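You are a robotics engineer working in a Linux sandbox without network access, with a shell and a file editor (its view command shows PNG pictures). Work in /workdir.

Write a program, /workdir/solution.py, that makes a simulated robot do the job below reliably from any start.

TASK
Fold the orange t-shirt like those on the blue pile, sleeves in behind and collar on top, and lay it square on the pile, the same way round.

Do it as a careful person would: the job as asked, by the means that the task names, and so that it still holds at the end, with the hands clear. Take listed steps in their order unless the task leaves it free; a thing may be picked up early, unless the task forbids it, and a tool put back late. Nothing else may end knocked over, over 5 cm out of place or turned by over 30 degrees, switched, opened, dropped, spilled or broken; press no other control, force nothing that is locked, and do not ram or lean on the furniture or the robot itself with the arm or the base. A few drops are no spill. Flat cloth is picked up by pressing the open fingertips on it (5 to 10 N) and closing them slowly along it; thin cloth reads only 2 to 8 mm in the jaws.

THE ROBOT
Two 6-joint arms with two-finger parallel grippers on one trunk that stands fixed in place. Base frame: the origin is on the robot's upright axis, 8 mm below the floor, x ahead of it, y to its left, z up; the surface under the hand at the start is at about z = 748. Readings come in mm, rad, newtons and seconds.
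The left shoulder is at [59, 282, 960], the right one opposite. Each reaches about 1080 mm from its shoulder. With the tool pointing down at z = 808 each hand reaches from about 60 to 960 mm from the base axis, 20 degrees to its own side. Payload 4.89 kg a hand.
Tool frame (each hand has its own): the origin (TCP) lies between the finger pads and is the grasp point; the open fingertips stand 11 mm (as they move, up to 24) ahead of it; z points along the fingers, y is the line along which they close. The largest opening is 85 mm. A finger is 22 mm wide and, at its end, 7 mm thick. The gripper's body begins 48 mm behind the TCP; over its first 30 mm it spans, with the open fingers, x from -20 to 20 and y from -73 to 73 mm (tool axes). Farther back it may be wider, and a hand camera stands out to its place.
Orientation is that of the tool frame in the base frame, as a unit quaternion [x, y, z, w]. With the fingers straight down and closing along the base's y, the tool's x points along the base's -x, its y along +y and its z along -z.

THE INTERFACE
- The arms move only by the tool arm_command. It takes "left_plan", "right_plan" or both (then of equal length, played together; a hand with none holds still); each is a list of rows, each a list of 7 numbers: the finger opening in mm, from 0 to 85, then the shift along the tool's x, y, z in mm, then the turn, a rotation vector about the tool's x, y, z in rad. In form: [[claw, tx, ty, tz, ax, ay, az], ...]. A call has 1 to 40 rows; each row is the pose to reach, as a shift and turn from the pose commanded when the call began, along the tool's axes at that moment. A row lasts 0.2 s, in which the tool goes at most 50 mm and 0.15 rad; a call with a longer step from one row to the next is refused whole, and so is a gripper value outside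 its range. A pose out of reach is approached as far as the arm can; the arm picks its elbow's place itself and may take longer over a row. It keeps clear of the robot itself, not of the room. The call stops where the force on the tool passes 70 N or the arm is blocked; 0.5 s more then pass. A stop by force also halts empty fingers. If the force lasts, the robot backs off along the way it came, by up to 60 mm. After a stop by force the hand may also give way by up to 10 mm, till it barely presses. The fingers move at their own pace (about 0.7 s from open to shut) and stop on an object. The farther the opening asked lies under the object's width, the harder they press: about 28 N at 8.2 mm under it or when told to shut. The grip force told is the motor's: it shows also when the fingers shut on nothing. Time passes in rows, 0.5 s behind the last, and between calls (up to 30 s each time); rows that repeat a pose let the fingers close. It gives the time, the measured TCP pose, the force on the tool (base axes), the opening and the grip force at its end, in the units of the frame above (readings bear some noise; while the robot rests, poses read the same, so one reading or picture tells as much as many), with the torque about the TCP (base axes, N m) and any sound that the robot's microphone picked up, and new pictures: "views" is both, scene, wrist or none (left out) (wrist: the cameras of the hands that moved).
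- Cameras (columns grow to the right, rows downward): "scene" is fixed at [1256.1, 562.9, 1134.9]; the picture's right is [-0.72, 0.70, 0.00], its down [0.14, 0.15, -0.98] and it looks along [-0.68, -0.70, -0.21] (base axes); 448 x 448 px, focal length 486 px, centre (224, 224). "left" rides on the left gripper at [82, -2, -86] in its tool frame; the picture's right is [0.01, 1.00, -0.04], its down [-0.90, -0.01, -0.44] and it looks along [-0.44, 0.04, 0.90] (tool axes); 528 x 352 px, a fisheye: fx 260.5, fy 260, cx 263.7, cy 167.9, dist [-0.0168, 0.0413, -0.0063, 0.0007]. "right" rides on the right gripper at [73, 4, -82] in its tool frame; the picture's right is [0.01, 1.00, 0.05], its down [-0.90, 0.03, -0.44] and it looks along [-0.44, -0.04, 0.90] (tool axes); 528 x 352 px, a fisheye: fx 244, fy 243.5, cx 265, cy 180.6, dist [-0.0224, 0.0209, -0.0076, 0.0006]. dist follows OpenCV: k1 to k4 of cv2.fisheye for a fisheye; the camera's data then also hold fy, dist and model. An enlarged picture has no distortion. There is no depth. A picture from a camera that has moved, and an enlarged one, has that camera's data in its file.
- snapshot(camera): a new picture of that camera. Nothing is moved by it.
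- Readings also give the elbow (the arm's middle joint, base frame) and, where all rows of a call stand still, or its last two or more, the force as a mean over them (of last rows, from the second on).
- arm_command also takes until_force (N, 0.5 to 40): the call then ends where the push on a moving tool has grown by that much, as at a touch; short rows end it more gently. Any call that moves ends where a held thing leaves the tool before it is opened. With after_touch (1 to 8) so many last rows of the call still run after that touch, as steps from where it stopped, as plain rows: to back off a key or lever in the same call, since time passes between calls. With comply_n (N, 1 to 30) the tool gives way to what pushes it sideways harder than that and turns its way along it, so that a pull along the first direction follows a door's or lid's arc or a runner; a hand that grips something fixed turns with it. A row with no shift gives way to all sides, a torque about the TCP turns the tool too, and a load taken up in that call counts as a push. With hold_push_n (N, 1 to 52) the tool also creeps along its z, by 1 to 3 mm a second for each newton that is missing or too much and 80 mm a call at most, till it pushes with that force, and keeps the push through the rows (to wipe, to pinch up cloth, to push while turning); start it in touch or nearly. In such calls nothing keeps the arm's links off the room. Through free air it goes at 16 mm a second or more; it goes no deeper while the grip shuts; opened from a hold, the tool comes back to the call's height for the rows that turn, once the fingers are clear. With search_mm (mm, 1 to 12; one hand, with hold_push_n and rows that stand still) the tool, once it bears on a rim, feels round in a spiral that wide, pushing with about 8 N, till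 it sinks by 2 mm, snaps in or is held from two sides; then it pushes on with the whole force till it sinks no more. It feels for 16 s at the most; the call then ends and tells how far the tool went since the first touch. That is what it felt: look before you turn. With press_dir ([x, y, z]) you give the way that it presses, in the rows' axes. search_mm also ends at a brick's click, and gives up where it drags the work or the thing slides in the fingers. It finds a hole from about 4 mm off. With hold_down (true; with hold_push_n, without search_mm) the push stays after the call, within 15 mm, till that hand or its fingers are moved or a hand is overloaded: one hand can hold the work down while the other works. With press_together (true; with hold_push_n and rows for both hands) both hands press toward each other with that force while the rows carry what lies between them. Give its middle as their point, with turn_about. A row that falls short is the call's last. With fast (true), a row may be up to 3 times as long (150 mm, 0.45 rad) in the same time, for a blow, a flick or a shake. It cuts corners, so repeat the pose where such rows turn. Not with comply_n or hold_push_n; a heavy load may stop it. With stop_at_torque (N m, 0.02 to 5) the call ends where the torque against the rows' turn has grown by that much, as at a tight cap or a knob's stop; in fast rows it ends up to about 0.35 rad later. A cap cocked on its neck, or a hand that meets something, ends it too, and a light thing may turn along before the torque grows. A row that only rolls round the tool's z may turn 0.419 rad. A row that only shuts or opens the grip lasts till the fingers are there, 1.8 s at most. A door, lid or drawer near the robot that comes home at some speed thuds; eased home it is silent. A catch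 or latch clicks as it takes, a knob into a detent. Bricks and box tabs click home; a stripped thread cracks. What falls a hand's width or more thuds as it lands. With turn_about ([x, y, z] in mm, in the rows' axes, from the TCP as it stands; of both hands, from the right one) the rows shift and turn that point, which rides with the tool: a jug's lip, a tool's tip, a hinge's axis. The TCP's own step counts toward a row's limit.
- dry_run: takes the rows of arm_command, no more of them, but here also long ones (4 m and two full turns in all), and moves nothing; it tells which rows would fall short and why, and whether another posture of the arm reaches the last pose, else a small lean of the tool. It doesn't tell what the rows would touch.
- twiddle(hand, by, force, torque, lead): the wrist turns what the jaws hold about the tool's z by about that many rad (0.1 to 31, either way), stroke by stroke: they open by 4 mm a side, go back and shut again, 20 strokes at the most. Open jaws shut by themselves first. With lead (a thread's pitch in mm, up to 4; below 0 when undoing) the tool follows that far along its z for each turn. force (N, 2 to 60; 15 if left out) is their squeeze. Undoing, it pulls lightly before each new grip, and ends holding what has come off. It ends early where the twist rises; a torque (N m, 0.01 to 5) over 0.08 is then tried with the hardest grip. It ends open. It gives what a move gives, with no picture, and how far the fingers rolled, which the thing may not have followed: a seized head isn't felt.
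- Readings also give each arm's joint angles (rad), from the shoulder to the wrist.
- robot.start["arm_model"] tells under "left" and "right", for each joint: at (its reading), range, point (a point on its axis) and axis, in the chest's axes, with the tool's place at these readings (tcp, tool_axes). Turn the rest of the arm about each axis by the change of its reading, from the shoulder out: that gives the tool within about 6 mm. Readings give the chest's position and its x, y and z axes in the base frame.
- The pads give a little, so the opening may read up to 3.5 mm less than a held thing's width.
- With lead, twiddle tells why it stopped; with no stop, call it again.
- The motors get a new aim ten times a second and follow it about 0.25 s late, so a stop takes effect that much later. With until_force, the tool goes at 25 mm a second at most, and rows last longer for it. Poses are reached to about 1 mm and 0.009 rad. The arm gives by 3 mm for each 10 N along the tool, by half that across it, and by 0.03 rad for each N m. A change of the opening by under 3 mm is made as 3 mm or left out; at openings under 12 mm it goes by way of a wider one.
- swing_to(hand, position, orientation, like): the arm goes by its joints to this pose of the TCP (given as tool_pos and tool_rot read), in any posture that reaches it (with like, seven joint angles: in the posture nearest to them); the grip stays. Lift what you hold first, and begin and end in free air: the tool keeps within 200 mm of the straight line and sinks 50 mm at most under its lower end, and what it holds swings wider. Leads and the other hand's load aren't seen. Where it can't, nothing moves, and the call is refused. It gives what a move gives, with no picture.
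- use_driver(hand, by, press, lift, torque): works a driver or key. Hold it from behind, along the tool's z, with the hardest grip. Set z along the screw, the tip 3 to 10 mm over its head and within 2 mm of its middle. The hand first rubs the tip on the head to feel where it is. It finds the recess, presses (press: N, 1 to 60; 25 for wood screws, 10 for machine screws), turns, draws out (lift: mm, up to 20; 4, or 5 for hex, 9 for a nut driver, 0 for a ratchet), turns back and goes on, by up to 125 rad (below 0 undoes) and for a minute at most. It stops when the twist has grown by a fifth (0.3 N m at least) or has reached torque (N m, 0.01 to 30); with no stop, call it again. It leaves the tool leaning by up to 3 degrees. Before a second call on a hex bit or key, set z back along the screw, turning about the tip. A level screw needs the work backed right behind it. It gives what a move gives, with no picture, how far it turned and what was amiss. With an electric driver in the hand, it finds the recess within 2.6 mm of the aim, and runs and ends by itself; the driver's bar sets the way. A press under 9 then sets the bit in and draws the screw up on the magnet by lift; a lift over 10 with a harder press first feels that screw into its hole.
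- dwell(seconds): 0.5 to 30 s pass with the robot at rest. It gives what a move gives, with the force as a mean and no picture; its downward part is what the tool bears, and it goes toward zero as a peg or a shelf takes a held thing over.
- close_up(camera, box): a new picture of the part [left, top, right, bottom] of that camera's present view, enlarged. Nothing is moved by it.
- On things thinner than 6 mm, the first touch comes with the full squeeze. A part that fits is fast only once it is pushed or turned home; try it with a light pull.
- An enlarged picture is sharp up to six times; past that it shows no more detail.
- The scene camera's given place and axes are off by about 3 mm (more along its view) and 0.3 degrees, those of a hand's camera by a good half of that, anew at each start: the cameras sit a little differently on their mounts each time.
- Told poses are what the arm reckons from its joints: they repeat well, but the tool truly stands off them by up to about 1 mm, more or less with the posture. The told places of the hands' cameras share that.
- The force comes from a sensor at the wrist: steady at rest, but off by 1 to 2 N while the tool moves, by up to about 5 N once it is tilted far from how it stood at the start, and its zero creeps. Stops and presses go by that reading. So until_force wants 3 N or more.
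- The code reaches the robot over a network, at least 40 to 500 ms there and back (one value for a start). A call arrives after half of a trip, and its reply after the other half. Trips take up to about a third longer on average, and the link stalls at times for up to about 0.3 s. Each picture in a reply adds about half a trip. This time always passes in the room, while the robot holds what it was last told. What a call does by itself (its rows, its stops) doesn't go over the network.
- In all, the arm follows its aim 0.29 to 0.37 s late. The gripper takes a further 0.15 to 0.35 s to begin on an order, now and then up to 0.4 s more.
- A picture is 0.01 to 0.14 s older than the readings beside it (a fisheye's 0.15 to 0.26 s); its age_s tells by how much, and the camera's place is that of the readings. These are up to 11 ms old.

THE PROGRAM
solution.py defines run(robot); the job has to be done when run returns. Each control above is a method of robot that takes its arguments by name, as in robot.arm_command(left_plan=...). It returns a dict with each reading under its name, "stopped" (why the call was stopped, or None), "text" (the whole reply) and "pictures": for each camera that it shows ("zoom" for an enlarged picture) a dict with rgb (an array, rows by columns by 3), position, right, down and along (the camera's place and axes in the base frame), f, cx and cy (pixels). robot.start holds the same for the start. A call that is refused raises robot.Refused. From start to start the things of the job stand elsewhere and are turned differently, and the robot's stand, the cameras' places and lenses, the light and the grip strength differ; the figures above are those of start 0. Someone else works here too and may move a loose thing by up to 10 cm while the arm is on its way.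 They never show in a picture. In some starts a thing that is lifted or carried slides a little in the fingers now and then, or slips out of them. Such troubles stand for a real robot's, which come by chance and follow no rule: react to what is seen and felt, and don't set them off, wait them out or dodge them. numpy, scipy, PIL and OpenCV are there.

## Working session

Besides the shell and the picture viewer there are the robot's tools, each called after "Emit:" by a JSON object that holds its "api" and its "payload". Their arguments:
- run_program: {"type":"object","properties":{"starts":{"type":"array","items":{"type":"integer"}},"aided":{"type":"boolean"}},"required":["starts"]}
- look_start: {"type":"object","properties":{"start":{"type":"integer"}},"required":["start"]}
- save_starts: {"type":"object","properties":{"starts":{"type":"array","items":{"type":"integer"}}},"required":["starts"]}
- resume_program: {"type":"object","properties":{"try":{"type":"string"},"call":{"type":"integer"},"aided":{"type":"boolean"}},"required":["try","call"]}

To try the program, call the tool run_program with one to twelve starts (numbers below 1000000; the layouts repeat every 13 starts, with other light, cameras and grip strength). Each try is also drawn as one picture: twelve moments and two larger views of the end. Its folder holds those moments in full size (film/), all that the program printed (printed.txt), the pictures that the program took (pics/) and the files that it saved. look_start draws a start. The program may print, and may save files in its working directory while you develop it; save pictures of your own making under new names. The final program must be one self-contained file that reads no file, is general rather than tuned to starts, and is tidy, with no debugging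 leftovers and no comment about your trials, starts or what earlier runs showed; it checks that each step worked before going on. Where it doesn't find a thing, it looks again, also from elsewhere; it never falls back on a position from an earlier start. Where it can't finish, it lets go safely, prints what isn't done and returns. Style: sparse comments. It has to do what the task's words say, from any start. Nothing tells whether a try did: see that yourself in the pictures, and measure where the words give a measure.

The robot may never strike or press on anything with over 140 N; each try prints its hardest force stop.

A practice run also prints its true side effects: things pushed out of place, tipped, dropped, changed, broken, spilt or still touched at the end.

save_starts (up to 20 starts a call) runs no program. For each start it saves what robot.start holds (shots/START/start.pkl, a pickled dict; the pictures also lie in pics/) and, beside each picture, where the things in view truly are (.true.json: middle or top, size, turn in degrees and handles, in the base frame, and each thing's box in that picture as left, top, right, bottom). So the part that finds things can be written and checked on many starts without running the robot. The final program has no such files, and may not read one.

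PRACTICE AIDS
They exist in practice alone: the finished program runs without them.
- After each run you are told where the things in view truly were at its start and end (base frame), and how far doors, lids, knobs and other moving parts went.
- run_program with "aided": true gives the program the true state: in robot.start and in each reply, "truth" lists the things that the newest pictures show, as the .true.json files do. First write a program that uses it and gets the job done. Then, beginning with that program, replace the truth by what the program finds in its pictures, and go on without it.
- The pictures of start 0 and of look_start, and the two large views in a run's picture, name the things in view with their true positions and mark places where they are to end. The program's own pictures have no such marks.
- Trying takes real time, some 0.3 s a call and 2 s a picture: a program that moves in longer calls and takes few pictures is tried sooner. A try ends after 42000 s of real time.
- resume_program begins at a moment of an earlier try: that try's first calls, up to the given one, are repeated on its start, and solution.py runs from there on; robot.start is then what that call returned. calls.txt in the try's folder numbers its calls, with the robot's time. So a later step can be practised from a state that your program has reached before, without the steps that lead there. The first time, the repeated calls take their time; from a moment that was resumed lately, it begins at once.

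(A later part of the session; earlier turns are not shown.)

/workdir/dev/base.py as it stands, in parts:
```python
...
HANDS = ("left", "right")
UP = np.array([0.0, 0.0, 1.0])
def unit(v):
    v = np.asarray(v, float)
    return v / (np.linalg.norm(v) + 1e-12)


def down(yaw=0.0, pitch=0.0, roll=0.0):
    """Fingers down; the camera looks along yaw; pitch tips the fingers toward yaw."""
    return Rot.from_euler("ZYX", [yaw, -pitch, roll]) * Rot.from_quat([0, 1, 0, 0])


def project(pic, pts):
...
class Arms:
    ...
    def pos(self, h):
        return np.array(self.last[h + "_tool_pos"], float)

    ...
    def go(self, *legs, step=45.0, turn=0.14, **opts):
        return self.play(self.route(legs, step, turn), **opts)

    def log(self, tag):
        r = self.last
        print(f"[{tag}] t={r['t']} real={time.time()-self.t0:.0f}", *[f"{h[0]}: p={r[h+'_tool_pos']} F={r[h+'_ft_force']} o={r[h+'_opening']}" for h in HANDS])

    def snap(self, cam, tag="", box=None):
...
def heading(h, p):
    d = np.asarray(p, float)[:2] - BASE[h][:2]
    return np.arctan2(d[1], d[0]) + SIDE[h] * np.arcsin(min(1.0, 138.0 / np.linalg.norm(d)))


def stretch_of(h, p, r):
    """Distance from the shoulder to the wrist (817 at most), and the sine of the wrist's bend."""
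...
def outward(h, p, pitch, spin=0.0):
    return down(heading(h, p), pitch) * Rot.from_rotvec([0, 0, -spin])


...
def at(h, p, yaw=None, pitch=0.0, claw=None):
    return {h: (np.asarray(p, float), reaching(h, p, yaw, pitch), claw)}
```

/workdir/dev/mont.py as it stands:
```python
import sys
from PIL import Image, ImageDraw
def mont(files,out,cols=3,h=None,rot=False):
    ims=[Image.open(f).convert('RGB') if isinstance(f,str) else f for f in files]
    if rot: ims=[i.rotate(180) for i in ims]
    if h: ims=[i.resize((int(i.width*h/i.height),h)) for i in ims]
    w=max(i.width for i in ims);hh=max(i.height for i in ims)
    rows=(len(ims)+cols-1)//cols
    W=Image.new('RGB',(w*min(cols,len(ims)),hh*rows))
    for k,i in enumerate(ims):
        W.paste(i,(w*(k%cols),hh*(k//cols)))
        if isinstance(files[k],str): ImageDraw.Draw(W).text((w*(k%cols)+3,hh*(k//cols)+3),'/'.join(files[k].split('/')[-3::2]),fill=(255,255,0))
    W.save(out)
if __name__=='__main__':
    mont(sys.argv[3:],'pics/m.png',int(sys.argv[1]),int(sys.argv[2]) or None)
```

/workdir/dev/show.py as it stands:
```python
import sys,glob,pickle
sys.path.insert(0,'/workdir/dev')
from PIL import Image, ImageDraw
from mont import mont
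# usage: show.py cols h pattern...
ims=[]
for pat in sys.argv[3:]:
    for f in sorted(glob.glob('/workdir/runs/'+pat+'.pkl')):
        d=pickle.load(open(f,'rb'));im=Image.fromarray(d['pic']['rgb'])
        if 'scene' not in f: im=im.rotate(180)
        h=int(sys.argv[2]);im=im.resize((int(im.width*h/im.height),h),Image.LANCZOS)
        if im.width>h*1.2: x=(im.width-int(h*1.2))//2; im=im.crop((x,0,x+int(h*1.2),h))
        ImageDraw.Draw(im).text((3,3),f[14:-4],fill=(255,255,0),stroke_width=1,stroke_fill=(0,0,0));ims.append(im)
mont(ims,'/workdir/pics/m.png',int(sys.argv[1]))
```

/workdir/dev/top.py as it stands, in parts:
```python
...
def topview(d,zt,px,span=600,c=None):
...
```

View /workdir/pics/m.png

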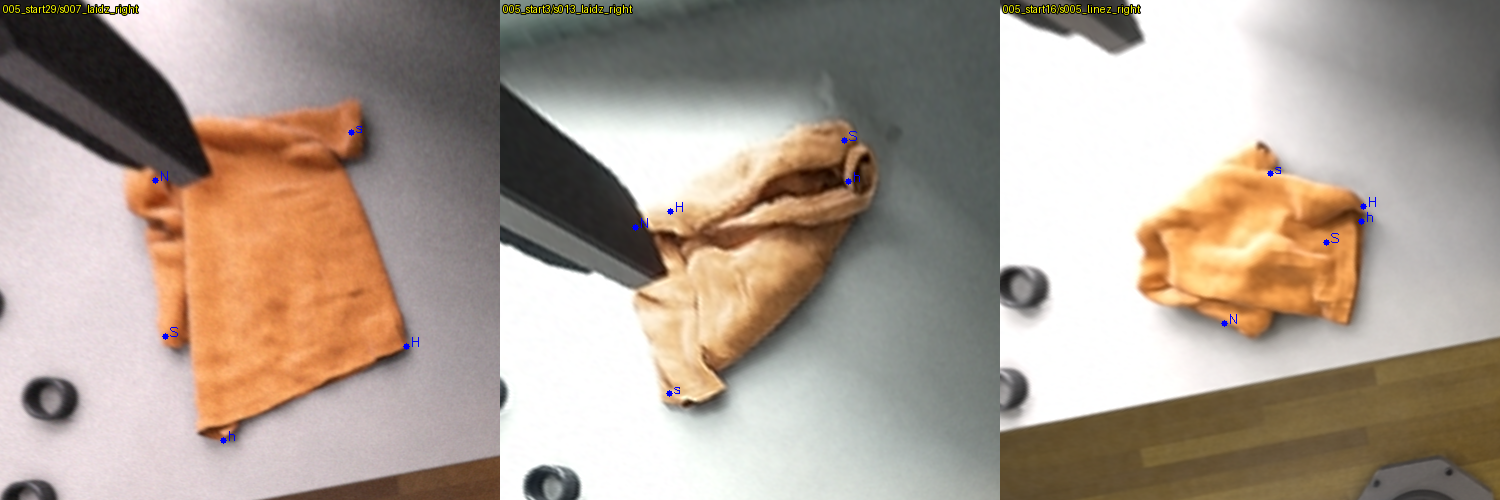

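```bash
cd /workdir && cat > dev/x.py <<'EOF'

ZT = 745.0
U = np.array([np.cos(0.22), np.sin(0.22), 0.0])
V = np.array([-U[1], U[0], 0.0])
E = np.array([570.0, 60.0, ZT])


def T(u, v, z):
    return E + u * U + v * V + z * UP


def pinch(A, pts, opening=30, z=25.0):
    A.go({k: v for h, (p, yaw) in pts.items() for k, v in at(h, [p[0], p[1], ZT + 90], yaw, 0, opening).items()},
         {h: ([p[0], p[1], ZT + z + 12],) for h, (p, yaw) in pts.items()},
         {**{h: ([p[0], p[1], ZT + z],) for h, (p, yaw) in pts.items()}, "rows": 2})
    A.log("pressed")
    A.go({**{h: (None, None, 0) for h in pts}, "rows": 3, "ramp": True})
    A.log("pinched")


def survey(A, tag, c=None):
    c = T(210, 0, 0) if c is None else c
    A.go({h: (A.pos(h) + 80 * UP,) for h in HANDS},
         {**at("left", T(20, 330, 300), None, 0.1, 85), "right": (c + 400 * UP - 100 * U, down(0.22, 0.05), 85)})
    p = A.snap("right", tag)
    u, v = project(p, c)
    A.snap("right", tag + "z", [max(0, u - 140), 0, min(528, u + 140), 280])
    A.log(tag)


def both(u, z, w, pitch, v=0):
    return {**at("left", T(u, v + w / 2, z), None, pitch), **at("right", T(u, v - w / 2, z), None, pitch)}


def spread_and_lay(A, w0, w1, depth=400):
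    A.go(both(40, 450, w0, 0.6))
    A.log("both up")
    A.go({"left": (T(40, w1 / 2, 450),), "right": (T(40, -w1 / 2, 450),)}, step=10, until_force=4)
    A.log("taut")
    w = np.linalg.norm(A.pos("left") - A.pos("right")) - 10
    print("width", w + 10)
    for c in ("scene", "left", "right"):
        A.snap(c, "taut")
    A.go(both(-80, 450, w, 0.6), both(-80, 120, w, 0.2), both(50, 60, w, 0.2), both(depth, 50, w, 0.2), both(depth, 32, w, 0.2))
    A.log("laid")
    A.go({h: (None, None, 40) for h in HANDS})
    survey(A, "laid")
EOF
cat > dev/e3.py <<'EOF'

def run(robot):
    A = Arms(robot)
    survey(A, "first", np.array([850., 140, ZT]))
    pinch(A, {"left": ([675, 185], 0.3), "right": ([765, -12], 0.3)})
    spread_and_lay(A, 210, 330, 440)
EOF
cat dev/base.py dev/x.py dev/e3.py > solution.py
```

```text
(no output)
```

Emit:
{"api": "resume_program", "payload": {"try": "005_start29", "call": 14, "aided": true}}

```text
start 29: the program ran to its end; ended at 71 s after 15 calls; force stops 0; side effects: none; picture: runs/006_start29/film.png
truly, at the start (base frame, mm): orange t-shirt middle [759.0, 43.0, 773.0], its own corners (two of the hem, then the upper outer ends) [[778.0, 43.0, 748.0], [728.0, 87.0, 748.0], [695.0, 114.0, 752.0], [845.0, -5.0, 748.0]], the middle of its top edge [722.0, 152.0, 748.0], 24% lying open; folded blue t-shirt middle [845.0, -293.0, 778.0], turned -78.0 degrees; folded blue t-shirt middle [857.0, -299.0, 757.0], turned -81.0 degrees; shade ring middle [565.0, 413.0, 756.0], turned 20.0 degrees; shade ring middle [687.0, 388.0, 756.0], turned -22.0 degrees
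truly, at the end (base frame, mm): orange t-shirt middle [857.0, 138.0, 752.0], its own corners (two of the hem, then the upper outer ends) [[1030.0, 41.0, 756.0], [960.0, 257.0, 781.0], [692.0, 224.0, 761.0], [800.0, -82.0, 758.0]], the middle of its top edge [669.0, 91.0, 749.0], 75% lying open; shade ring middle [565.0, 413.0, 756.0], turned 20.0 degrees; shade ring middle [687.0, 388.0, 756.0], turned -22.0 degrees; enamel shade middle [648.0, 552.0, 760.0], turned 16.0 degrees; shade ring middle [801.0, 478.0, 756.0], turned -45.0 degrees; enamel shade middle [569.0, 719.0, 760.0], turned -29.0 degrees
  ! right hand out of reach, approached as far as the arm can: row 6 (row 6: joint 3 at its end (1 is at the shoulder); short by 36.0 mm and 0.017 rad)
   truth first [[752, -35, 751], [640, 180, 757], [760, 241, 767], [1005, 29, 755]] [949.0, 262.0, 755.0] 0.57 792.0
   truth firstz [[752, -35, 751], [640, 180, 757], [760, 241, 767], [1005, 29, 755]] [949.0, 262.0, 755.0] 0.57 792.0
[first] t=44.9 real=3 l: p=[576.5, 321.2, 1129.2] F=[-0.6, -0.6, -0.1] o=85.0 r: p=[740.9, -13.3, 1200.1] F=[0.1, 0.1, -0.5] o=85.0
[pressed] t=48.8 real=10 l: p=[675.0, 183.1, 775.0] F=[-1.5, 1.5, 10.4] o=30.4 r: p=[765.0, -12.8, 772.3] F=[0.0, -0.2, 4.1] o=30.0
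[pinched] t=52.3 real=40 l: p=[675.7, 183.1, 775.6] F=[2.5, 0.5, 12.5] o=3.1 r: p=[765.2, -12.4, 772.8] F=[-1.4, 0.7, 5.4] o=2.7
[both up] t=55.1 real=64 l: p=[587.9, 172.7, 1189.9] F=[-1.5, -1.2, 0.7] o=2.7 r: p=[631.4, -30.3, 1191.7] F=[-1.3, 1.1, -2.7] o=2.7
stopped: stopped in row 3 (left hand): the force on the tool changed by as much as was asked; the commanded pose now lies on the row's line, as far along as th
[taut] t=57.0 real=77 l: p=[583.6, 186.3, 1190.3] F=[-0.8, -3.5, 1.6] o=2.7 r: p=[634.1, -45.1, 1193.2] F=[-2.7, 4.2, -2.2] o=2.7
width 236.86413827339925
   truth taut [[629, -48, 1164], [578, 167, 1139], [549, 235, 865], [689, -94, 888]] [627.0, 122.0, 810.0] 0.16 1192.0
   truth taut [[629, -48, 1164], [578, 166, 1139], [536, 216, 866], [684, -95, 888]] [631.0, 124.0, 810.0] 0.16 1192.0
   truth taut [[629, -48, 1164], [578, 166, 1140], [535, 202, 866], [687, -93, 888]] [638.0, 127.0, 810.0] 0.17 1192.0
[laid] t=63.5 real=132 l: p=[975.1, 268.4, 782.2] F=[-2.3, -2.5, 8.5] o=2.7 r: p=[1023.4, 43.5, 776.3] F=[-2.8, 5.4, 0.1] o=2.7
   truth laid [[1030, 41, 756], [960, 257, 781], [692, 224, 761], [800, -82, 758]] [669.0, 91.0, 749.0] 0.75 781.0
   truth laidz [[1030, 41, 756], [960, 257, 781], [692, 224, 761], [800, -82, 758]] [669.0, 91.0, 749.0] 0.75 781.0
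[laid] t=70.5 real=166 l: p=[518.9, 385.5, 1043.3] F=[-0.2, 0.2, 0.5] o=85.0 r: p=[677.8, 83.1, 1144.5] F=[0.1, 0.1, -0.5] o=85.0
```

```bash
ls /workdir/runs
```

```text
002_start1
003_start3
005_start16
005_start29
005_start3
006_start29
```

```bash
cd /workdir && python3 dev/top.py 2 700 750 '006_start29/*z_*'; cat runs/006_start29/calls.txt | tail -16 | tr '\n' ';'
```

```text
14 42.0 s arm_command;15 44.9 s arm_command;16 45.0 s snapshot;17 45.3 s close_up;18 48.8 s arm_command;19 52.3 s arm_command;20 55.1 s arm_command;21 57.0 s arm_command;22 57.1 s snapshot;23 57.3 s snapshot;24 57.5 s snapshot;25 63.5 s arm_command;26 66.0 s arm_command;27 70.5 s arm_command;28 70.7 s snapshot;29 70.9 s close_up;
```

View /workdir/pics/m.png

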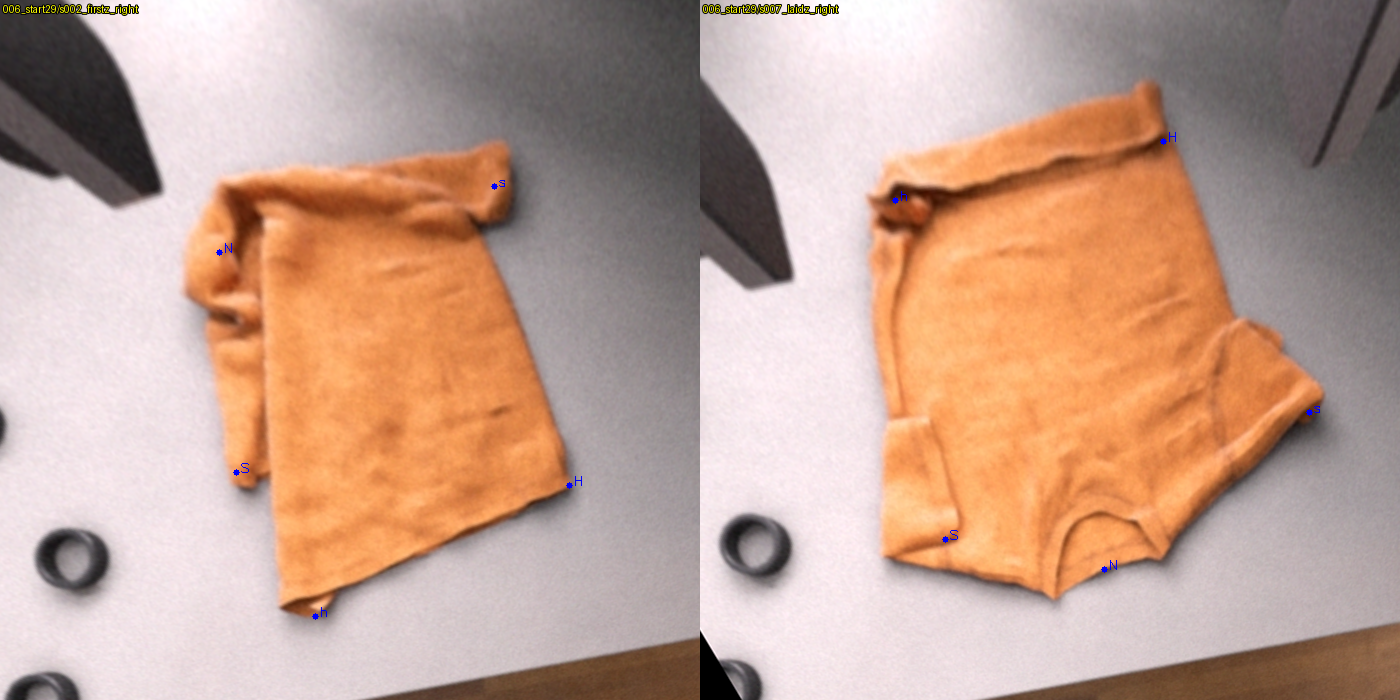

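```bash
cd /workdir && cat >> dev/x.py <<'EOF'


def zoom(A, cam, p, half, tag):
    pic = A.robot.snapshot(camera=cam)["pictures"][cam]
    u, v = project(pic, p)
    H, W = pic["rgb"].shape[:2]
    u, v = np.clip(u, half, W - half), np.clip(v, half, H - half)
    return A.snap(cam, tag, [u - half, v - half, u + half, v + half])


def carry(A, h, p, q, yaw, z, lift, opening=24, zq=32, look=None, yaw2=None, out=24):
    p, q = np.array([p[0], p[1], ZT]), np.array([q[0], q[1], ZT])
    pinch(A, {h: (p, yaw)}, opening, z)
    yaw2 = yaw if yaw2 is None else yaw2
    arc = [at(h, p + (q - p) * (1 - np.cos(a)) / 2 + UP * (zq + lift * np.sin(a)), yaw + (yaw2 - yaw) * a / np.pi) for a in np.linspace(0, np.pi, 9)[1:]]
    if look:
        A.go(*arc[:4])
        A.log("mid")
        zoom(A, look, A.pos(h) - 30 * UP, 60, "mid")
        A.go(*arc[4:])
    else:
        A.go(*arc)
    A.log("down")
    A.go({h: (None, None, out)}, {h: (A.pos(h) + 70 * UP,)})
EOF
cat > dev/e4.py <<'EOF'

def run(robot):
    A = Arms(robot)
    A.go({"right": ([640, -60, 900], down(0.9, 0.7))})
    carry(A, "left", [725, 228], [725, 335], 0.0, 33, 50, look="right")
    carry(A, "left", [1025, 70], [1110, 85], -0.3, 33, 40, look="right")
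    carry(A, "left", [980, 245], [1075, 300], -0.3, 45, 40, look="right")
    survey(A, "after", np.array([850., 140, ZT]))
EOF
cat dev/base.py dev/x.py dev/e4.py > solution.py
```

```text
(no output)
```

Emit:
{"api": "resume_program", "payload": {"try": "006_start29", "call": 27, "aided": true}}

```text
start 29: the program ran to its end; ended at 121 s after 25 calls; force stops 0; side effects: none; picture: runs/007_start29/film.png
truly, at the start (base frame, mm): orange t-shirt middle [759.0, 43.0, 773.0], its own corners (two of the hem, then the upper outer ends) [[778.0, 43.0, 748.0], [728.0, 87.0, 748.0], [695.0, 114.0, 752.0], [845.0, -5.0, 748.0]], the middle of its top edge [722.0, 152.0, 748.0], 24% lying open; folded blue t-shirt middle [845.0, -293.0, 778.0], turned -78.0 degrees; folded blue t-shirt middle [857.0, -299.0, 757.0], turned -81.0 degrees; shade ring middle [565.0, 413.0, 756.0], turned 20.0 degrees; shade ring middle [687.0, 388.0, 756.0], turned -22.0 degrees
truly, at the end (base frame, mm): orange t-shirt middle [911.0, 143.0, 752.0], its own corners (two of the hem, then the upper outer ends) [[1101.0, 68.0, 776.0], [1089.0, 307.0, 757.0], [760.0, 344.0, 762.0], [853.0, -84.0, 758.0]], the middle of its top edge [719.0, 94.0, 749.0], 87% lying open; shade ring middle [565.0, 413.0, 756.0], turned 20.0 degrees; shade ring middle [687.0, 388.0, 756.0], turned -22.0 degrees; enamel shade middle [648.0, 552.0, 760.0], turned 16.0 degrees; shade ring middle [801.0, 478.0, 756.0], turned -45.0 degrees; enamel shade middle [569.0, 719.0, 760.0], turned -29.0 degrees
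=[640.0, -60.9, 900.5] F=[-3.1, 1.8, -0.6] o=85.0
[pinched] t=79.0 real=41 l: p=[724.0, 229.7, 776.9] F=[0.0, 0.6, 1.7] o=3.1 r: p=[640.0, -61.0, 900.6] F=[-3.0, 1.7, -0.6] o=85.0
[mid] t=80.7 real=63 l: p=[724.0, 281.9, 826.0] F=[0.0, 0.1, -0.5] o=3.1 r: p=[640.0, -60.8, 900.6] F=[-2.7, 2.2, -0.5] o=85.0
   truth mid [[1030, 41, 756], [959, 257, 781], [696, 274, 814], [800, -82, 758]] [669.0, 91.0, 749.0] 0.76 814.0
[down] t=82.8 real=93 l: p=[725.9, 335.6, 778.8] F=[0.0, 0.6, 4.5] o=3.5 r: p=[639.9, -60.9, 900.6] F=[-2.8, 1.7, -0.6] o=85.0
[pressed] t=88.6 real=125 l: p=[1025.4, 69.5, 778.6] F=[-1.9, -1.0, 4.5] o=24.6 r: p=[639.9, -60.6, 900.6] F=[-2.6, 1.4, -0.1] o=85.0
[pinched] t=90.8 real=140 l: p=[1025.6, 69.6, 778.1] F=[-1.2, -0.4, 4.9] o=2.0 r: p=[639.9, -60.7, 900.6] F=[-2.7, 1.5, 0.0] o=85.0
[mid] t=92.7 real=151 l: p=[1067.0, 77.7, 815.8] F=[-2.8, -1.3, 1.7] o=2.0 r: p=[639.9, -60.6, 900.6] F=[-2.8, 1.6, -0.2] o=85.0
   truth mid [[1071, 61, 799], [976, 248, 781], [721, 340, 763], [833, -80, 758]] [698.0, 89.0, 749.0] 0.78 814.0
  ! left hand out of reach, approached as far as the arm can: row 2 (row 2: joint 3 at its end (1 is at the shoulder); short by 18.0 mm and 0.0 rad)
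[down] t=94.3 real=162 l: p=[1082.9, 81.1, 814.4] F=[-2.3, -2.1, 1.5] o=2.0 r: p=[640.0, -60.6, 900.5] F=[-3.0, 1.3, 0.0] o=85.0
[pressed] t=99.0 real=174 l: p=[981.1, 244.7, 788.7] F=[-0.4, 0.7, 0.5] o=24.2 r: p=[639.9, -60.8, 900.5] F=[-2.8, 1.2, -0.5] o=85.0
[pinched] t=110.4 real=230 l: p=[981.1, 244.6, 788.9] F=[-0.4, 0.2, 0.4] o=1.6 r: p=[639.9, -60.7, 900.5] F=[-2.9, 1.6, -0.3] o=85.0
[mid] t=112.0 real=237 l: p=[1027.7, 272.4, 817.6] F=[-1.3, -0.5, 0.8] o=1.6 r: p=[640.0, -60.6, 900.5] F=[-2.7, 1.3, -0.1] o=85.0
   truth mid [[1084, 44, 764], [1036, 272, 792], [730, 334, 763], [853, -84, 758]] [714.0, 82.0, 749.0] 0.81 800.0
[down] t=114.2 real=249 l: p=[1074.9, 299.5, 778.5] F=[-2.5, -2.8, 4.8] o=1.6 r: p=[639.9, -60.7, 900.6] F=[-2.7, 1.0, 0.0] o=85.0
  ! right hand out of reach, approached as far as the arm can: row 14 (row 14: joint 3 at its end (1 is at the shoulder); short by 9.0 mm and 0.035 rad)
   truth after [[1101, 68, 776], [1089, 307, 757], [760, 344, 762], [853, -84, 758]] [719.0, 94.0, 749.0] 0.87 779.0
   truth afterz [[1101, 68, 776], [1089, 307, 757], [760, 344, 762], [853, -84, 758]] [719.0, 94.0, 749.0] 0.87 779.0
[after] t=120.2 real=262 l: p=[561.1, 378.9, 1037.6] F=[-0.4, -0.5, -0.3] o=85.0 r: p=[739.5, 98.6, 1127.6] F=[0.0, 0.8, -0.8] o=85.0
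```

```bash
cd /workdir; python3 dev/show.py 4 400 '007_start29/*mid*' '007_start29/*z_*'
```

```text
(no output)
```

View /workdir/pics/m.png

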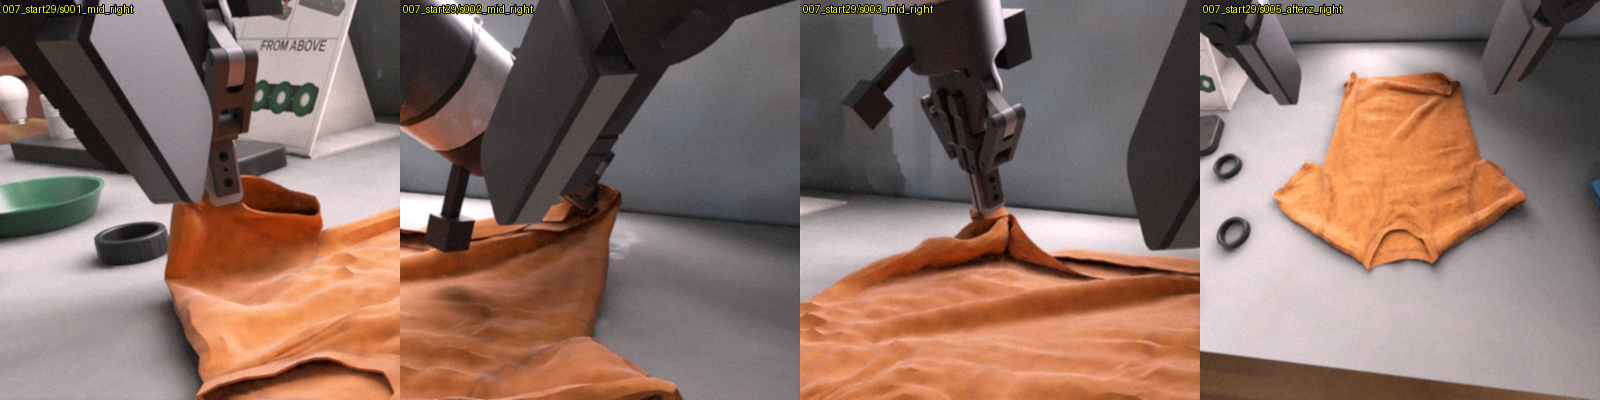

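```bash
cd /workdir; python3 - <<'EOF'
import sys; sys.path.insert(0,'dev')
from top import *
d=pickle.load(open('runs/007_start29/s005_afterz_right.pkl','rb'))
im=np.array(topview(d,752,900,600,[920,140]))
for k in range(0,900,75):
    cv2.line(im,(k,0),(k,8),(0,0,0));cv2.line(im,(0,k),(8,k),(0,0,0))
Image.fromarray(im).save('pics/m.png')
EOF
tail -26 runs/007_start29/calls.txt | tr '\n' ';'; head -3 runs/007_start29/printed.txt
```

```text
27 70.5 s arm_command;28 72.8 s arm_command;29 75.8 s arm_command;30 79.0 s arm_command;31 80.7 s arm_command;32 80.8 s snapshot;33 81.0 s close_up;34 82.8 s arm_command;35 85.4 s arm_command;36 88.6 s arm_command;37 90.8 s arm_command;38 92.7 s arm_command;39 92.8 s snapshot;40 93.0 s close_up;41 94.3 s arm_command;42 96.2 s arm_command;43 99.0 s arm_command;44 110.4 s arm_command;45 112.0 s arm_command;46 112.2 s snapshot;47 112.4 s close_up;48 114.2 s arm_command;49 116.2 s arm_command;50 120.2 s arm_command;51 120.4 s snapshot;52 120.6 s close_up;[pressed] t=75.8 real=6 l: p=[723.9, 229.4, 776.9] F=[0.0, 0.1, 0.5] o=24.2 r: p=[640.0, -60.9, 900.5] F=[-3.1, 1.8, -0.6] o=85.0
[pinched] t=79.0 real=41 l: p=[724.0, 229.7, 776.9] F=[0.0, 0.6, 1.7] o=3.1 r: p=[640.0, -61.0, 900.6] F=[-3.0, 1.7, -0.6] o=85.0
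[mid] t=80.7 real=63 l: p=[724.0, 281.9, 826.0] F=[0.0, 0.1, -0.5] o=3.1 r: p=[640.0, -60.8, 900.6] F=[-2.7, 2.2, -0.5] o=85.0
```

View /workdir/pics/m.png

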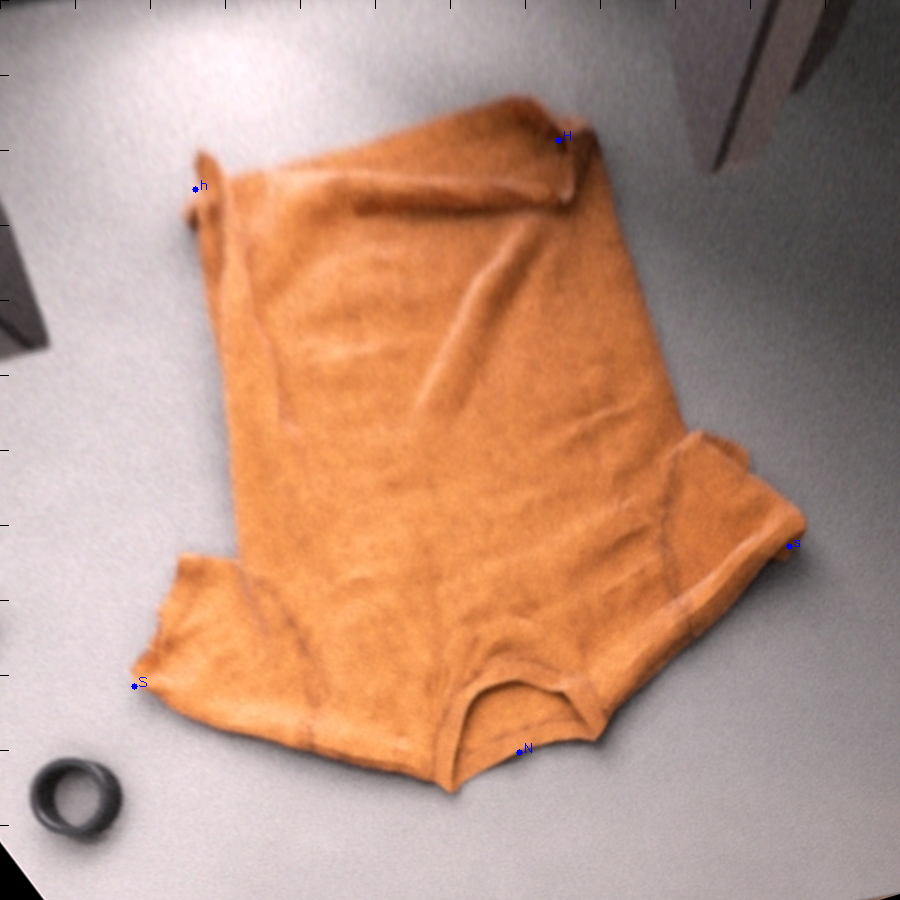

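```bash
cd /workdir
cat > dev/x.py <<'EOF'

ZT = 745.0
YAW = 0.22
U = np.array([np.cos(YAW), np.sin(YAW), 0.0])
V = np.array([-U[1], U[0], 0.0])
E = np.array([570.0, 60.0, ZT])


def T(u, v, z):
    return E + u * U + v * V + z * UP


def P(p, z):
    return np.array([p[0], p[1], ZT + z])


def tip(h, p, yaw=None, claw=None, pitch=0.0, wide=None):
    p = np.asarray(p, float)
    spin = 0.0 if yaw is None else yaw - heading(h, p)
    wide = (claw or 0.0) if wide is None else wide
    best = None
    for t in np.arange(pitch, 1.5, 0.03):
        r = outward(h, p, t, spin)
        m = r.as_matrix()
        q = p - 23.5 * m[:, 2] + UP * (11 * abs(m[2, 0]) + (wide / 2 + 7) * abs(m[2, 1]))
        d = stretch_of(h, q, r)[0]
        if best is None or d < best[0]:
            best = (d, q, r)
        if d < 803:
            break
    return {h: (best[1], best[2], claw)}


def tips(pts, z, claw=None, **kw):
    return {**{k: v for h, (p, yaw) in pts.items() for k, v in tip(h, P(p, z), yaw, claw).items()}, **kw}


def pinch(A, pts, opening=28, z=3.0):
    A.go(tips(pts, 70, opening), tips(pts, z + 12, opening), tips(pts, z, opening, rows=2))
    A.log("pressed")
    A.go({h: (None, None, 0) for h in pts})
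    A.log("pinched")


def zoom(A, cam, p, half, tag):
    pic = A.robot.snapshot(camera=cam)["pictures"][cam]
    u, v = project(pic, p)
    H, W = pic["rgb"].shape[:2]
    u, v = np.clip(u, half, W - half), np.clip(v, half, H - half)
    return A.snap(cam, tag, [u - half, v - half, u + half, v + half])


def survey(A, tag, c=None, high=380, half=140):
    c = T(210, 0, 0) if c is None else c
    A.go({h: (A.pos(h) + 60 * UP,) for h in HANDS},
         {**at("left", T(20, 330, 300), None, 0.1, 85), "right": (c + high * UP - 90 * U, down(YAW, 0.0), 85)})
    zoom(A, "right", c, half, tag + "z")
    A.log(tag)


def both(u, z, w, pitch, v=0, yaw=1.4, claw=None):
    return {**tip("left", T(u, v + w / 2, z), YAW - yaw, claw, pitch), **tip("right", T(u, v - w / 2, z), YAW + yaw, claw, pitch)}


def arc(h, p, q, yaw, lift, zq, yaw2=None, n=8, z0=3):
    p, q = np.array(p[:2], float), np.array(q[:2], float)
    yaw2 = yaw if yaw2 is None else yaw2
    return [tip(h, P(p + (q - p) * (1 - np.cos(a)) / 2, z0 + (zq - z0) * a / np.pi + lift * np.sin(a)), yaw + (yaw2 - yaw) * a / np.pi) for a in np.linspace(0, np.pi, n + 1)[1:]]
EOF
cat > dev/e5.py <<'EOF'

def run(robot):
    A = Arms(robot)
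    pinch(A, {"left": ([731, 230], YAW - 1.8), "right": ([809, -20], YAW + 1.9)})
    w = 250
    A.go(both(230, 150, w, 0, 0, 1.7), both(200, 480, w, 0.2, 0, 1.57), both(40, 480, w, 0.2, 0, 1.57))
    A.log("up")
    for c in ("scene", "left"):
        A.snap(c, "taut")
    k = dict(yaw=1.57)
    A.go(both(-80, 480, w, 0.2, **k), both(-80, 100, w, 0, **k), both(50, 40, w, 0, **k), both(400, 30, w, 0, **k), both(420, 12, w, 0, yaw=1.8))
    A.log("laid")
    A.go({h: (A.pos(h) + 4 * UP, None, 30) for h in HANDS}, {"left": (), "rows": 2}, both(455, 10, w, 0, yaw=1.8, claw=30))
    survey(A, "laid")
    zoom(A, "right", T(30, -130, 0), 44, "hem")
    zoom(A, "right", T(430, 0, 0), 44, "neck")
EOF
cat dev/base.py dev/x.py dev/e5.py > solution.py
```

```text
(no output)
```

Emit:
{"api": "resume_program", "payload": {"try": "007_start29", "call": 50, "aided": true}}

```text
start 29: the program ran to its end; ended at 148 s after 14 calls; force stops 0; side effects: none; picture: runs/008_start29/film.png
truly, at the start (base frame, mm): orange t-shirt middle [759.0, 43.0, 773.0], its own corners (two of the hem, then the upper outer ends) [[778.0, 43.0, 748.0], [728.0, 87.0, 748.0], [695.0, 114.0, 752.0], [845.0, -5.0, 748.0]], the middle of its top edge [722.0, 152.0, 748.0], 24% lying open; folded blue t-shirt middle [845.0, -293.0, 778.0], turned -78.0 degrees; folded blue t-shirt middle [857.0, -299.0, 757.0], turned -81.0 degrees; shade ring middle [565.0, 413.0, 756.0], turned 20.0 degrees; shade ring middle [687.0, 388.0, 756.0], turned -22.0 degrees
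truly, at the end (base frame, mm): orange t-shirt middle [846.0, 121.0, 750.0], its own corners (two of the hem, then the upper outer ends) [[663.0, -87.0, 749.0], [595.0, 214.0, 759.0], [901.0, 374.0, 748.0], [1011.0, -72.0, 758.0]], the middle of its top edge [1025.0, 175.0, 749.0], 97% lying open; shade ring middle [565.0, 413.0, 756.0], turned 20.0 degrees; shade ring middle [687.0, 388.0, 756.0], turned -22.0 degrees; enamel shade middle [648.0, 552.0, 760.0], turned 16.0 degrees; shade ring middle [801.0, 478.0, 756.0], turned -45.0 degrees; enamel shade middle [569.0, 719.0, 760.0], turned -29.0 degrees
[pressed] t=124.6 real=6 l: p=[731.6, 230.6, 773.7] F=[-0.7, -0.1, 3.3] o=28.1 r: p=[808.8, -20.4, 772.7] F=[0.0, -0.6, 2.2] o=28.5
[pinched] t=127.4 real=31 l: p=[732.0, 230.1, 774.2] F=[1.2, 0.5, 6.1] o=3.1 r: p=[809.1, -20.2, 773.1] F=[0.6, 0.1, 3.1] o=2.3
[up] t=132.3 real=72 l: p=[579.9, 191.9, 1248.4] F=[-0.6, 0.0, -0.1] o=3.1 r: p=[633.5, -54.4, 1248.6] F=[-0.7, 0.0, -1.3] o=2.3
   truth taut [[672, -63, 854], [613, 194, 855], [536, 259, 1155], [620, -134, 1176]] [566.0, 71.0, 1190.0] 0.17 1238.0
   truth taut [[647, -70, 852], [608, 188, 854], [535, 258, 1155], [623, -136, 1177]] [568.0, 71.0, 1189.0] 0.16 1238.0
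[laid] t=139.6 real=147 l: p=[952.1, 272.4, 781.3] F=[0.4, -0.2, 0.5] o=3.1 r: p=[994.8, 25.5, 782.1] F=[-2.1, 0.9, -1.7] o=2.3
   truth laidz [[663, -87, 749], [595, 214, 759], [901, 374, 748], [1011, -72, 758]] [1025.0, 175.0, 749.0] 0.97 768.0
[laid] t=146.7 real=173 l: p=[517.7, 386.6, 1044.4] F=[-0.3, -0.1, 0.0] o=85.0 r: p=[685.9, 84.3, 1120.8] F=[0.2, -0.4, -0.4] o=85.0
   truth hem [[663, -87, 749], [595, 214, 759], [901, 374, 748], [1011, -72, 758]] [1025.0, 175.0, 749.0] 0.97 768.0
   truth neck [[663, -87, 749], [595, 214, 759], [901, 374, 748], [1011, -72, 758]] [1025.0, 175.0, 749.0] 0.97 768.0
```

```bash
cd /workdir; python3 dev/show.py 3 450 '008_start29/*'
```

```text
(no output)
```

View /workdir/pics/m.png

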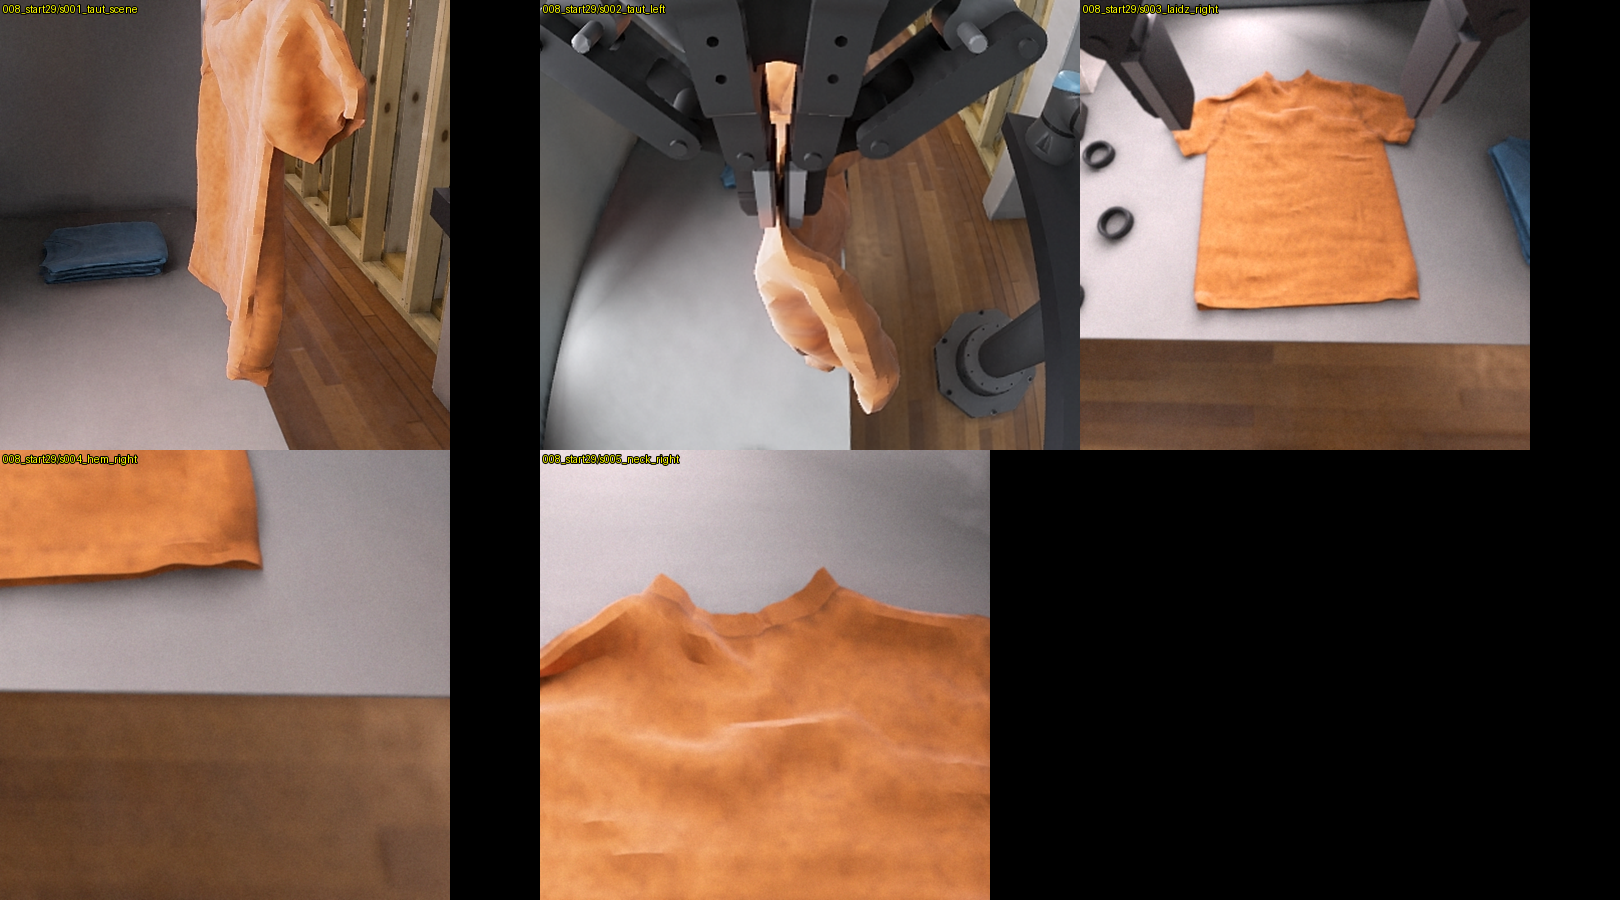

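```bash
cd /workdir; python3 - <<'EOF'
import sys; sys.path.insert(0,'dev')
from top import *
d=pickle.load(open('runs/008_start29/s003_laidz_right.pkl','rb'))
c=[820,140]
im=np.array(topview(d,750,600,600,c))
f=im.astype(float);m=((f[...,0]-f[...,2])/(f[...,0]+f[...,2]+1)>0.25)&(f[...,0]>130)
cs,_=cv2.findContours(cv2.morphologyEx(m.astype(np.uint8),cv2.MORPH_OPEN,np.ones((3,3))),cv2.RETR_EXTERNAL,cv2.CHAIN_APPROX_NONE)
k=max(cs,key=cv2.contourArea);print(cv2.contourArea(k))
pp=cv2.approxPolyDP(k,4,True)[:,0]
W=np.stack([c[0]-(pp[:,1]-300),c[1]-(pp[:,0]-300)],1)
o=np.array([1025,175.]);ax=unit(np.array([629,63.5])-o);la=np.array([-ax[1],ax[0]])
for w in W: print(w,round((w-o)@la),round((w-o)@ax))
cv2.polylines(im,[pp],True,(0,0,255))
Image.fromarray(im).save('pics/m.png')
EOF
tail -15 runs/008_start29/calls.txt | tr '\n' ';'
```

```text
142933.0
[1024  -57] 223 64
[1044    9] 165 27
[1045   91] 86 4
[1065  133] 51 -27
[1025  162] 13 4
[1028  168] 8 -1
[1021  175] -1 4
[1028  178] -2 -4
[1030  195] -18 -10
[1049  217] -34 -34
[1035  223] -43 -23
[1024  240] -63 -17
[975 278] -113 20
[965 318] -154 19
[946 342] -182 31
[887 331] -188 91
[875 360] -219 94
[829 321] -194 149
[838 280] -152 152
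[620 230] -163 375
[600 219] -158 397
[605 211] -148 395
[599 196] -136 404
[608 141] -80 411
[667 -88] 156 416
[714 -83] 164 369
[906 -30] 165 170
[918 -21] 160 156
[924 -26] 166 152
[919 -36] 174 159
[923 -66] 204 163
[940 -74] 217 149
[949 -71] 216 140
[956 -80] 227 136
[972 -80] 231 120
[982 -66] 220 107
50 120.2 s arm_command;51 124.6 s arm_command;52 127.4 s arm_command;53 132.3 s arm_command;54 132.4 s snapshot;55 132.7 s snapshot;56 139.6 s arm_command;57 141.6 s arm_command;58 146.7 s arm_command;59 146.8 s snapshot;60 147.0 s close_up;61 147.2 s snapshot;62 147.5 s close_up;63 147.7 s snapshot;64 147.9 s close_up;
```

View /workdir/pics/m.png

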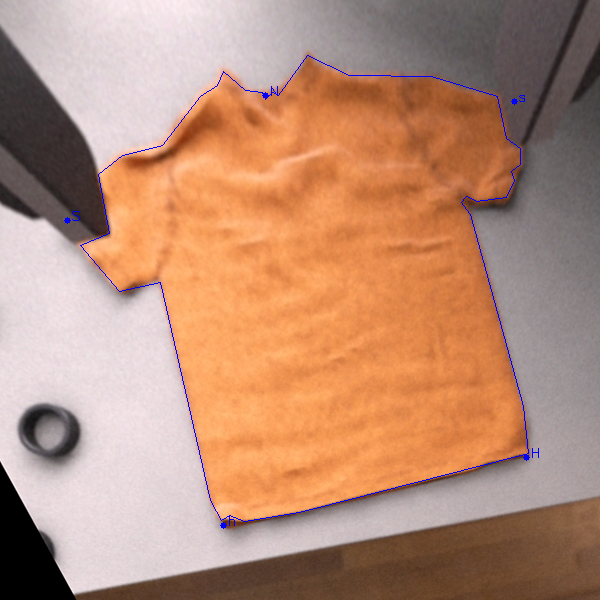

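```bash
cd /workdir && cat >> dev/x.py <<'EOF'


def fold(A, h, p, q, yaw, lift=0.8, zq=14, z=3.0, wipe=25, opening=28):
    p, q = np.array(p[:2], float), np.array(q[:2], float)
    d = unit(q - p)
    A.go(tip(h, P(p, 60), yaw, opening), tip(h, P(p, z + 12), yaw, opening), {**tip(h, P(p, z), yaw, opening), "rows": 2}, {h: ()}, {h: (None, None, 0)})
    A.log("pinched")
    A.go(*arc(h, p, q, yaw, lift * np.linalg.norm(q - p) / 2, zq, n=10), {h: (None, None, 24)},
         {**tip(h, P(q + wipe * d, zq), yaw), "rows": 2}, tip(h, P(q + wipe * d, 70), yaw))
    A.log("folded")
EOF
cat > dev/e6.py <<'EOF'

AX = np.array([np.cos(0.25), np.sin(0.25)])
LA = np.array([-AX[1], AX[0]])
def S(l, d):
    return np.array([629, 63.5]) + (438 - d) * AX + l * LA

def run(robot):
    A = Arms(robot)
    c = P(S(0, 220), 0)
    fold(A, "left", S(203, 150), S(-15, 150), 0.25)
    zoom(A, "right", c, 140, "f1")
    fold(A, "left", S(148, 415), S(42, 415), 0.25)
    zoom(A, "right", c, 140, "f2")
    A.go({"right": (T(100, -300, 250), down(0.25)), "left": (T(200, 250, 300),)}, {"left": (c + 380 * UP - 110 * U, down(0.25), 85)})
    fold(A, "right", S(-148, 415), S(-42, 415), 0.25)
    zoom(A, "left", c, 140, "f3")
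    fold(A, "right", S(-205, 150), S(17, 150), 0.25, zq=20)
    A.go({"right": (T(100, -300, 250), down(0.25))})
    zoom(A, "left", c, 140, "f4")
EOF
cat dev/base.py dev/x.py dev/e6.py > solution.py
```

```text
(no output)
```

Emit:
{"api": "resume_program", "payload": {"try": "008_start29", "call": 58, "aided": true}}

```text
start 29: the program ran to its end; ended at 183 s after 18 calls; force stops 0; side effects: none; picture: runs/009_start29/film.png
truly, at the start (base frame, mm): orange t-shirt middle [759.0, 43.0, 773.0], its own corners (two of the hem, then the upper outer ends) [[778.0, 43.0, 748.0], [728.0, 87.0, 748.0], [695.0, 114.0, 752.0], [845.0, -5.0, 748.0]], the middle of its top edge [722.0, 152.0, 748.0], 24% lying open; folded blue t-shirt middle [845.0, -293.0, 778.0], turned -78.0 degrees; folded blue t-shirt middle [857.0, -299.0, 757.0], turned -81.0 degrees; shade ring middle [565.0, 413.0, 756.0], turned 20.0 degrees; shade ring middle [687.0, 388.0, 756.0], turned -22.0 degrees
truly, at the end (base frame, mm): orange t-shirt middle [849.0, 96.0, 754.0], its own corners (two of the hem, then the upper outer ends) [[642.0, 29.0, 765.0], [641.0, 205.0, 758.0], [920.0, 153.0, 780.0], [972.0, -76.0, 758.0]], the middle of its top edge [1030.0, 168.0, 749.0], 65% lying open; folded blue t-shirt middle [846.0, -297.0, 778.0], turned -77.0 degrees; folded blue t-shirt middle [857.0, -300.0, 757.0], turned -81.0 degrees
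[pinched] t=151.1 real=16 l: p=[857.4, 329.4, 774.2] F=[-0.3, -1.1, 6.9] o=3.1 r: p=[685.7, 84.0, 1120.9] F=[0.0, -0.5, -0.1] o=85.0
[folded] t=155.3 real=46 l: p=[916.3, 97.1, 833.6] F=[-0.6, 0.1, -0.5] o=24.2 r: p=[686.1, 84.1, 1120.6] F=[0.0, 0.0, -0.3] o=85.0
   truth f1 [[664, -85, 749], [648, 217, 759], [921, 152, 781], [1009, -73, 758]] [1030.0, 173.0, 749.0] 0.75 783.0
[pinched] t=160.6 real=55 l: p=[614.2, 211.1, 771.6] F=[1.3, 0.2, 2.8] o=0.0 r: p=[686.0, 84.0, 1120.8] F=[0.1, -0.4, -0.1] o=85.0
  ! left hand out of reach, approached as far as the arm can: row 7 (row 7: the arm would meet the other arm; short by 10.0 mm and 0.0 rad)
[folded] t=162.8 real=56 l: p=[633.2, 140.1, 816.0] F=[-0.4, 0.8, -0.1] o=0.0 r: p=[686.0, 84.0, 1120.8] F=[-0.2, 0.3, -0.4] o=85.0
   truth f2 [[664, -85, 749], [648, 217, 759], [921, 152, 781], [1009, -73, 758]] [1030.0, 173.0, 749.0] 0.75 783.0
[pinched] t=171.4 real=75 l: p=[731.4, 95.0, 1125.6] F=[-1.0, 0.5, -0.1] o=85.0 r: p=[687.8, -73.7, 773.0] F=[0.2, 0.8, 3.9] o=2.0
[folded] t=176.4 real=103 l: p=[731.5, 95.1, 1125.6] F=[-0.5, 0.3, -0.7] o=85.0 r: p=[655.5, 51.7, 835.3] F=[0.3, 0.1, -0.5] o=24.2
   truth f3 [[642, 29, 765], [641, 205, 758], [920, 153, 780], [972, -76, 758]] [1030.0, 168.0, 749.0] 0.65 782.0
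  ! right hand out of reach, approached as far as the arm can: row 2 (row 2: the arm would meet the other arm; short by 26.0 mm and 0.017 rad)
[pinched] t=178.2 real=105 l: p=[731.5, 95.1, 1125.6] F=[-0.2, -0.3, -0.4] o=85.0 r: p=[706.2, 32.3, 835.0] F=[-0.4, 0.4, -0.2] o=28.1
  ! right hand out of reach, approached as far as the arm can: row 1 (row 1: the arm would meet the other arm; short by 44.0 mm and 0.035 rad)
[folded] t=179.9 real=106 l: p=[731.5, 95.1, 1125.6] F=[-0.2, -0.1, 0.0] o=85.0 r: p=[706.1, 32.4, 835.0] F=[0.0, 0.6, -0.6] o=0.0
   truth f4 [[642, 29, 765], [641, 205, 758], [920, 153, 780], [972, -76, 758]] [1030.0, 168.0, 749.0] 0.65 782.0
```

```bash
cd /workdir; python3 dev/top.py 4 400 752 '009_start29/*'
```

```text
(no output)
```

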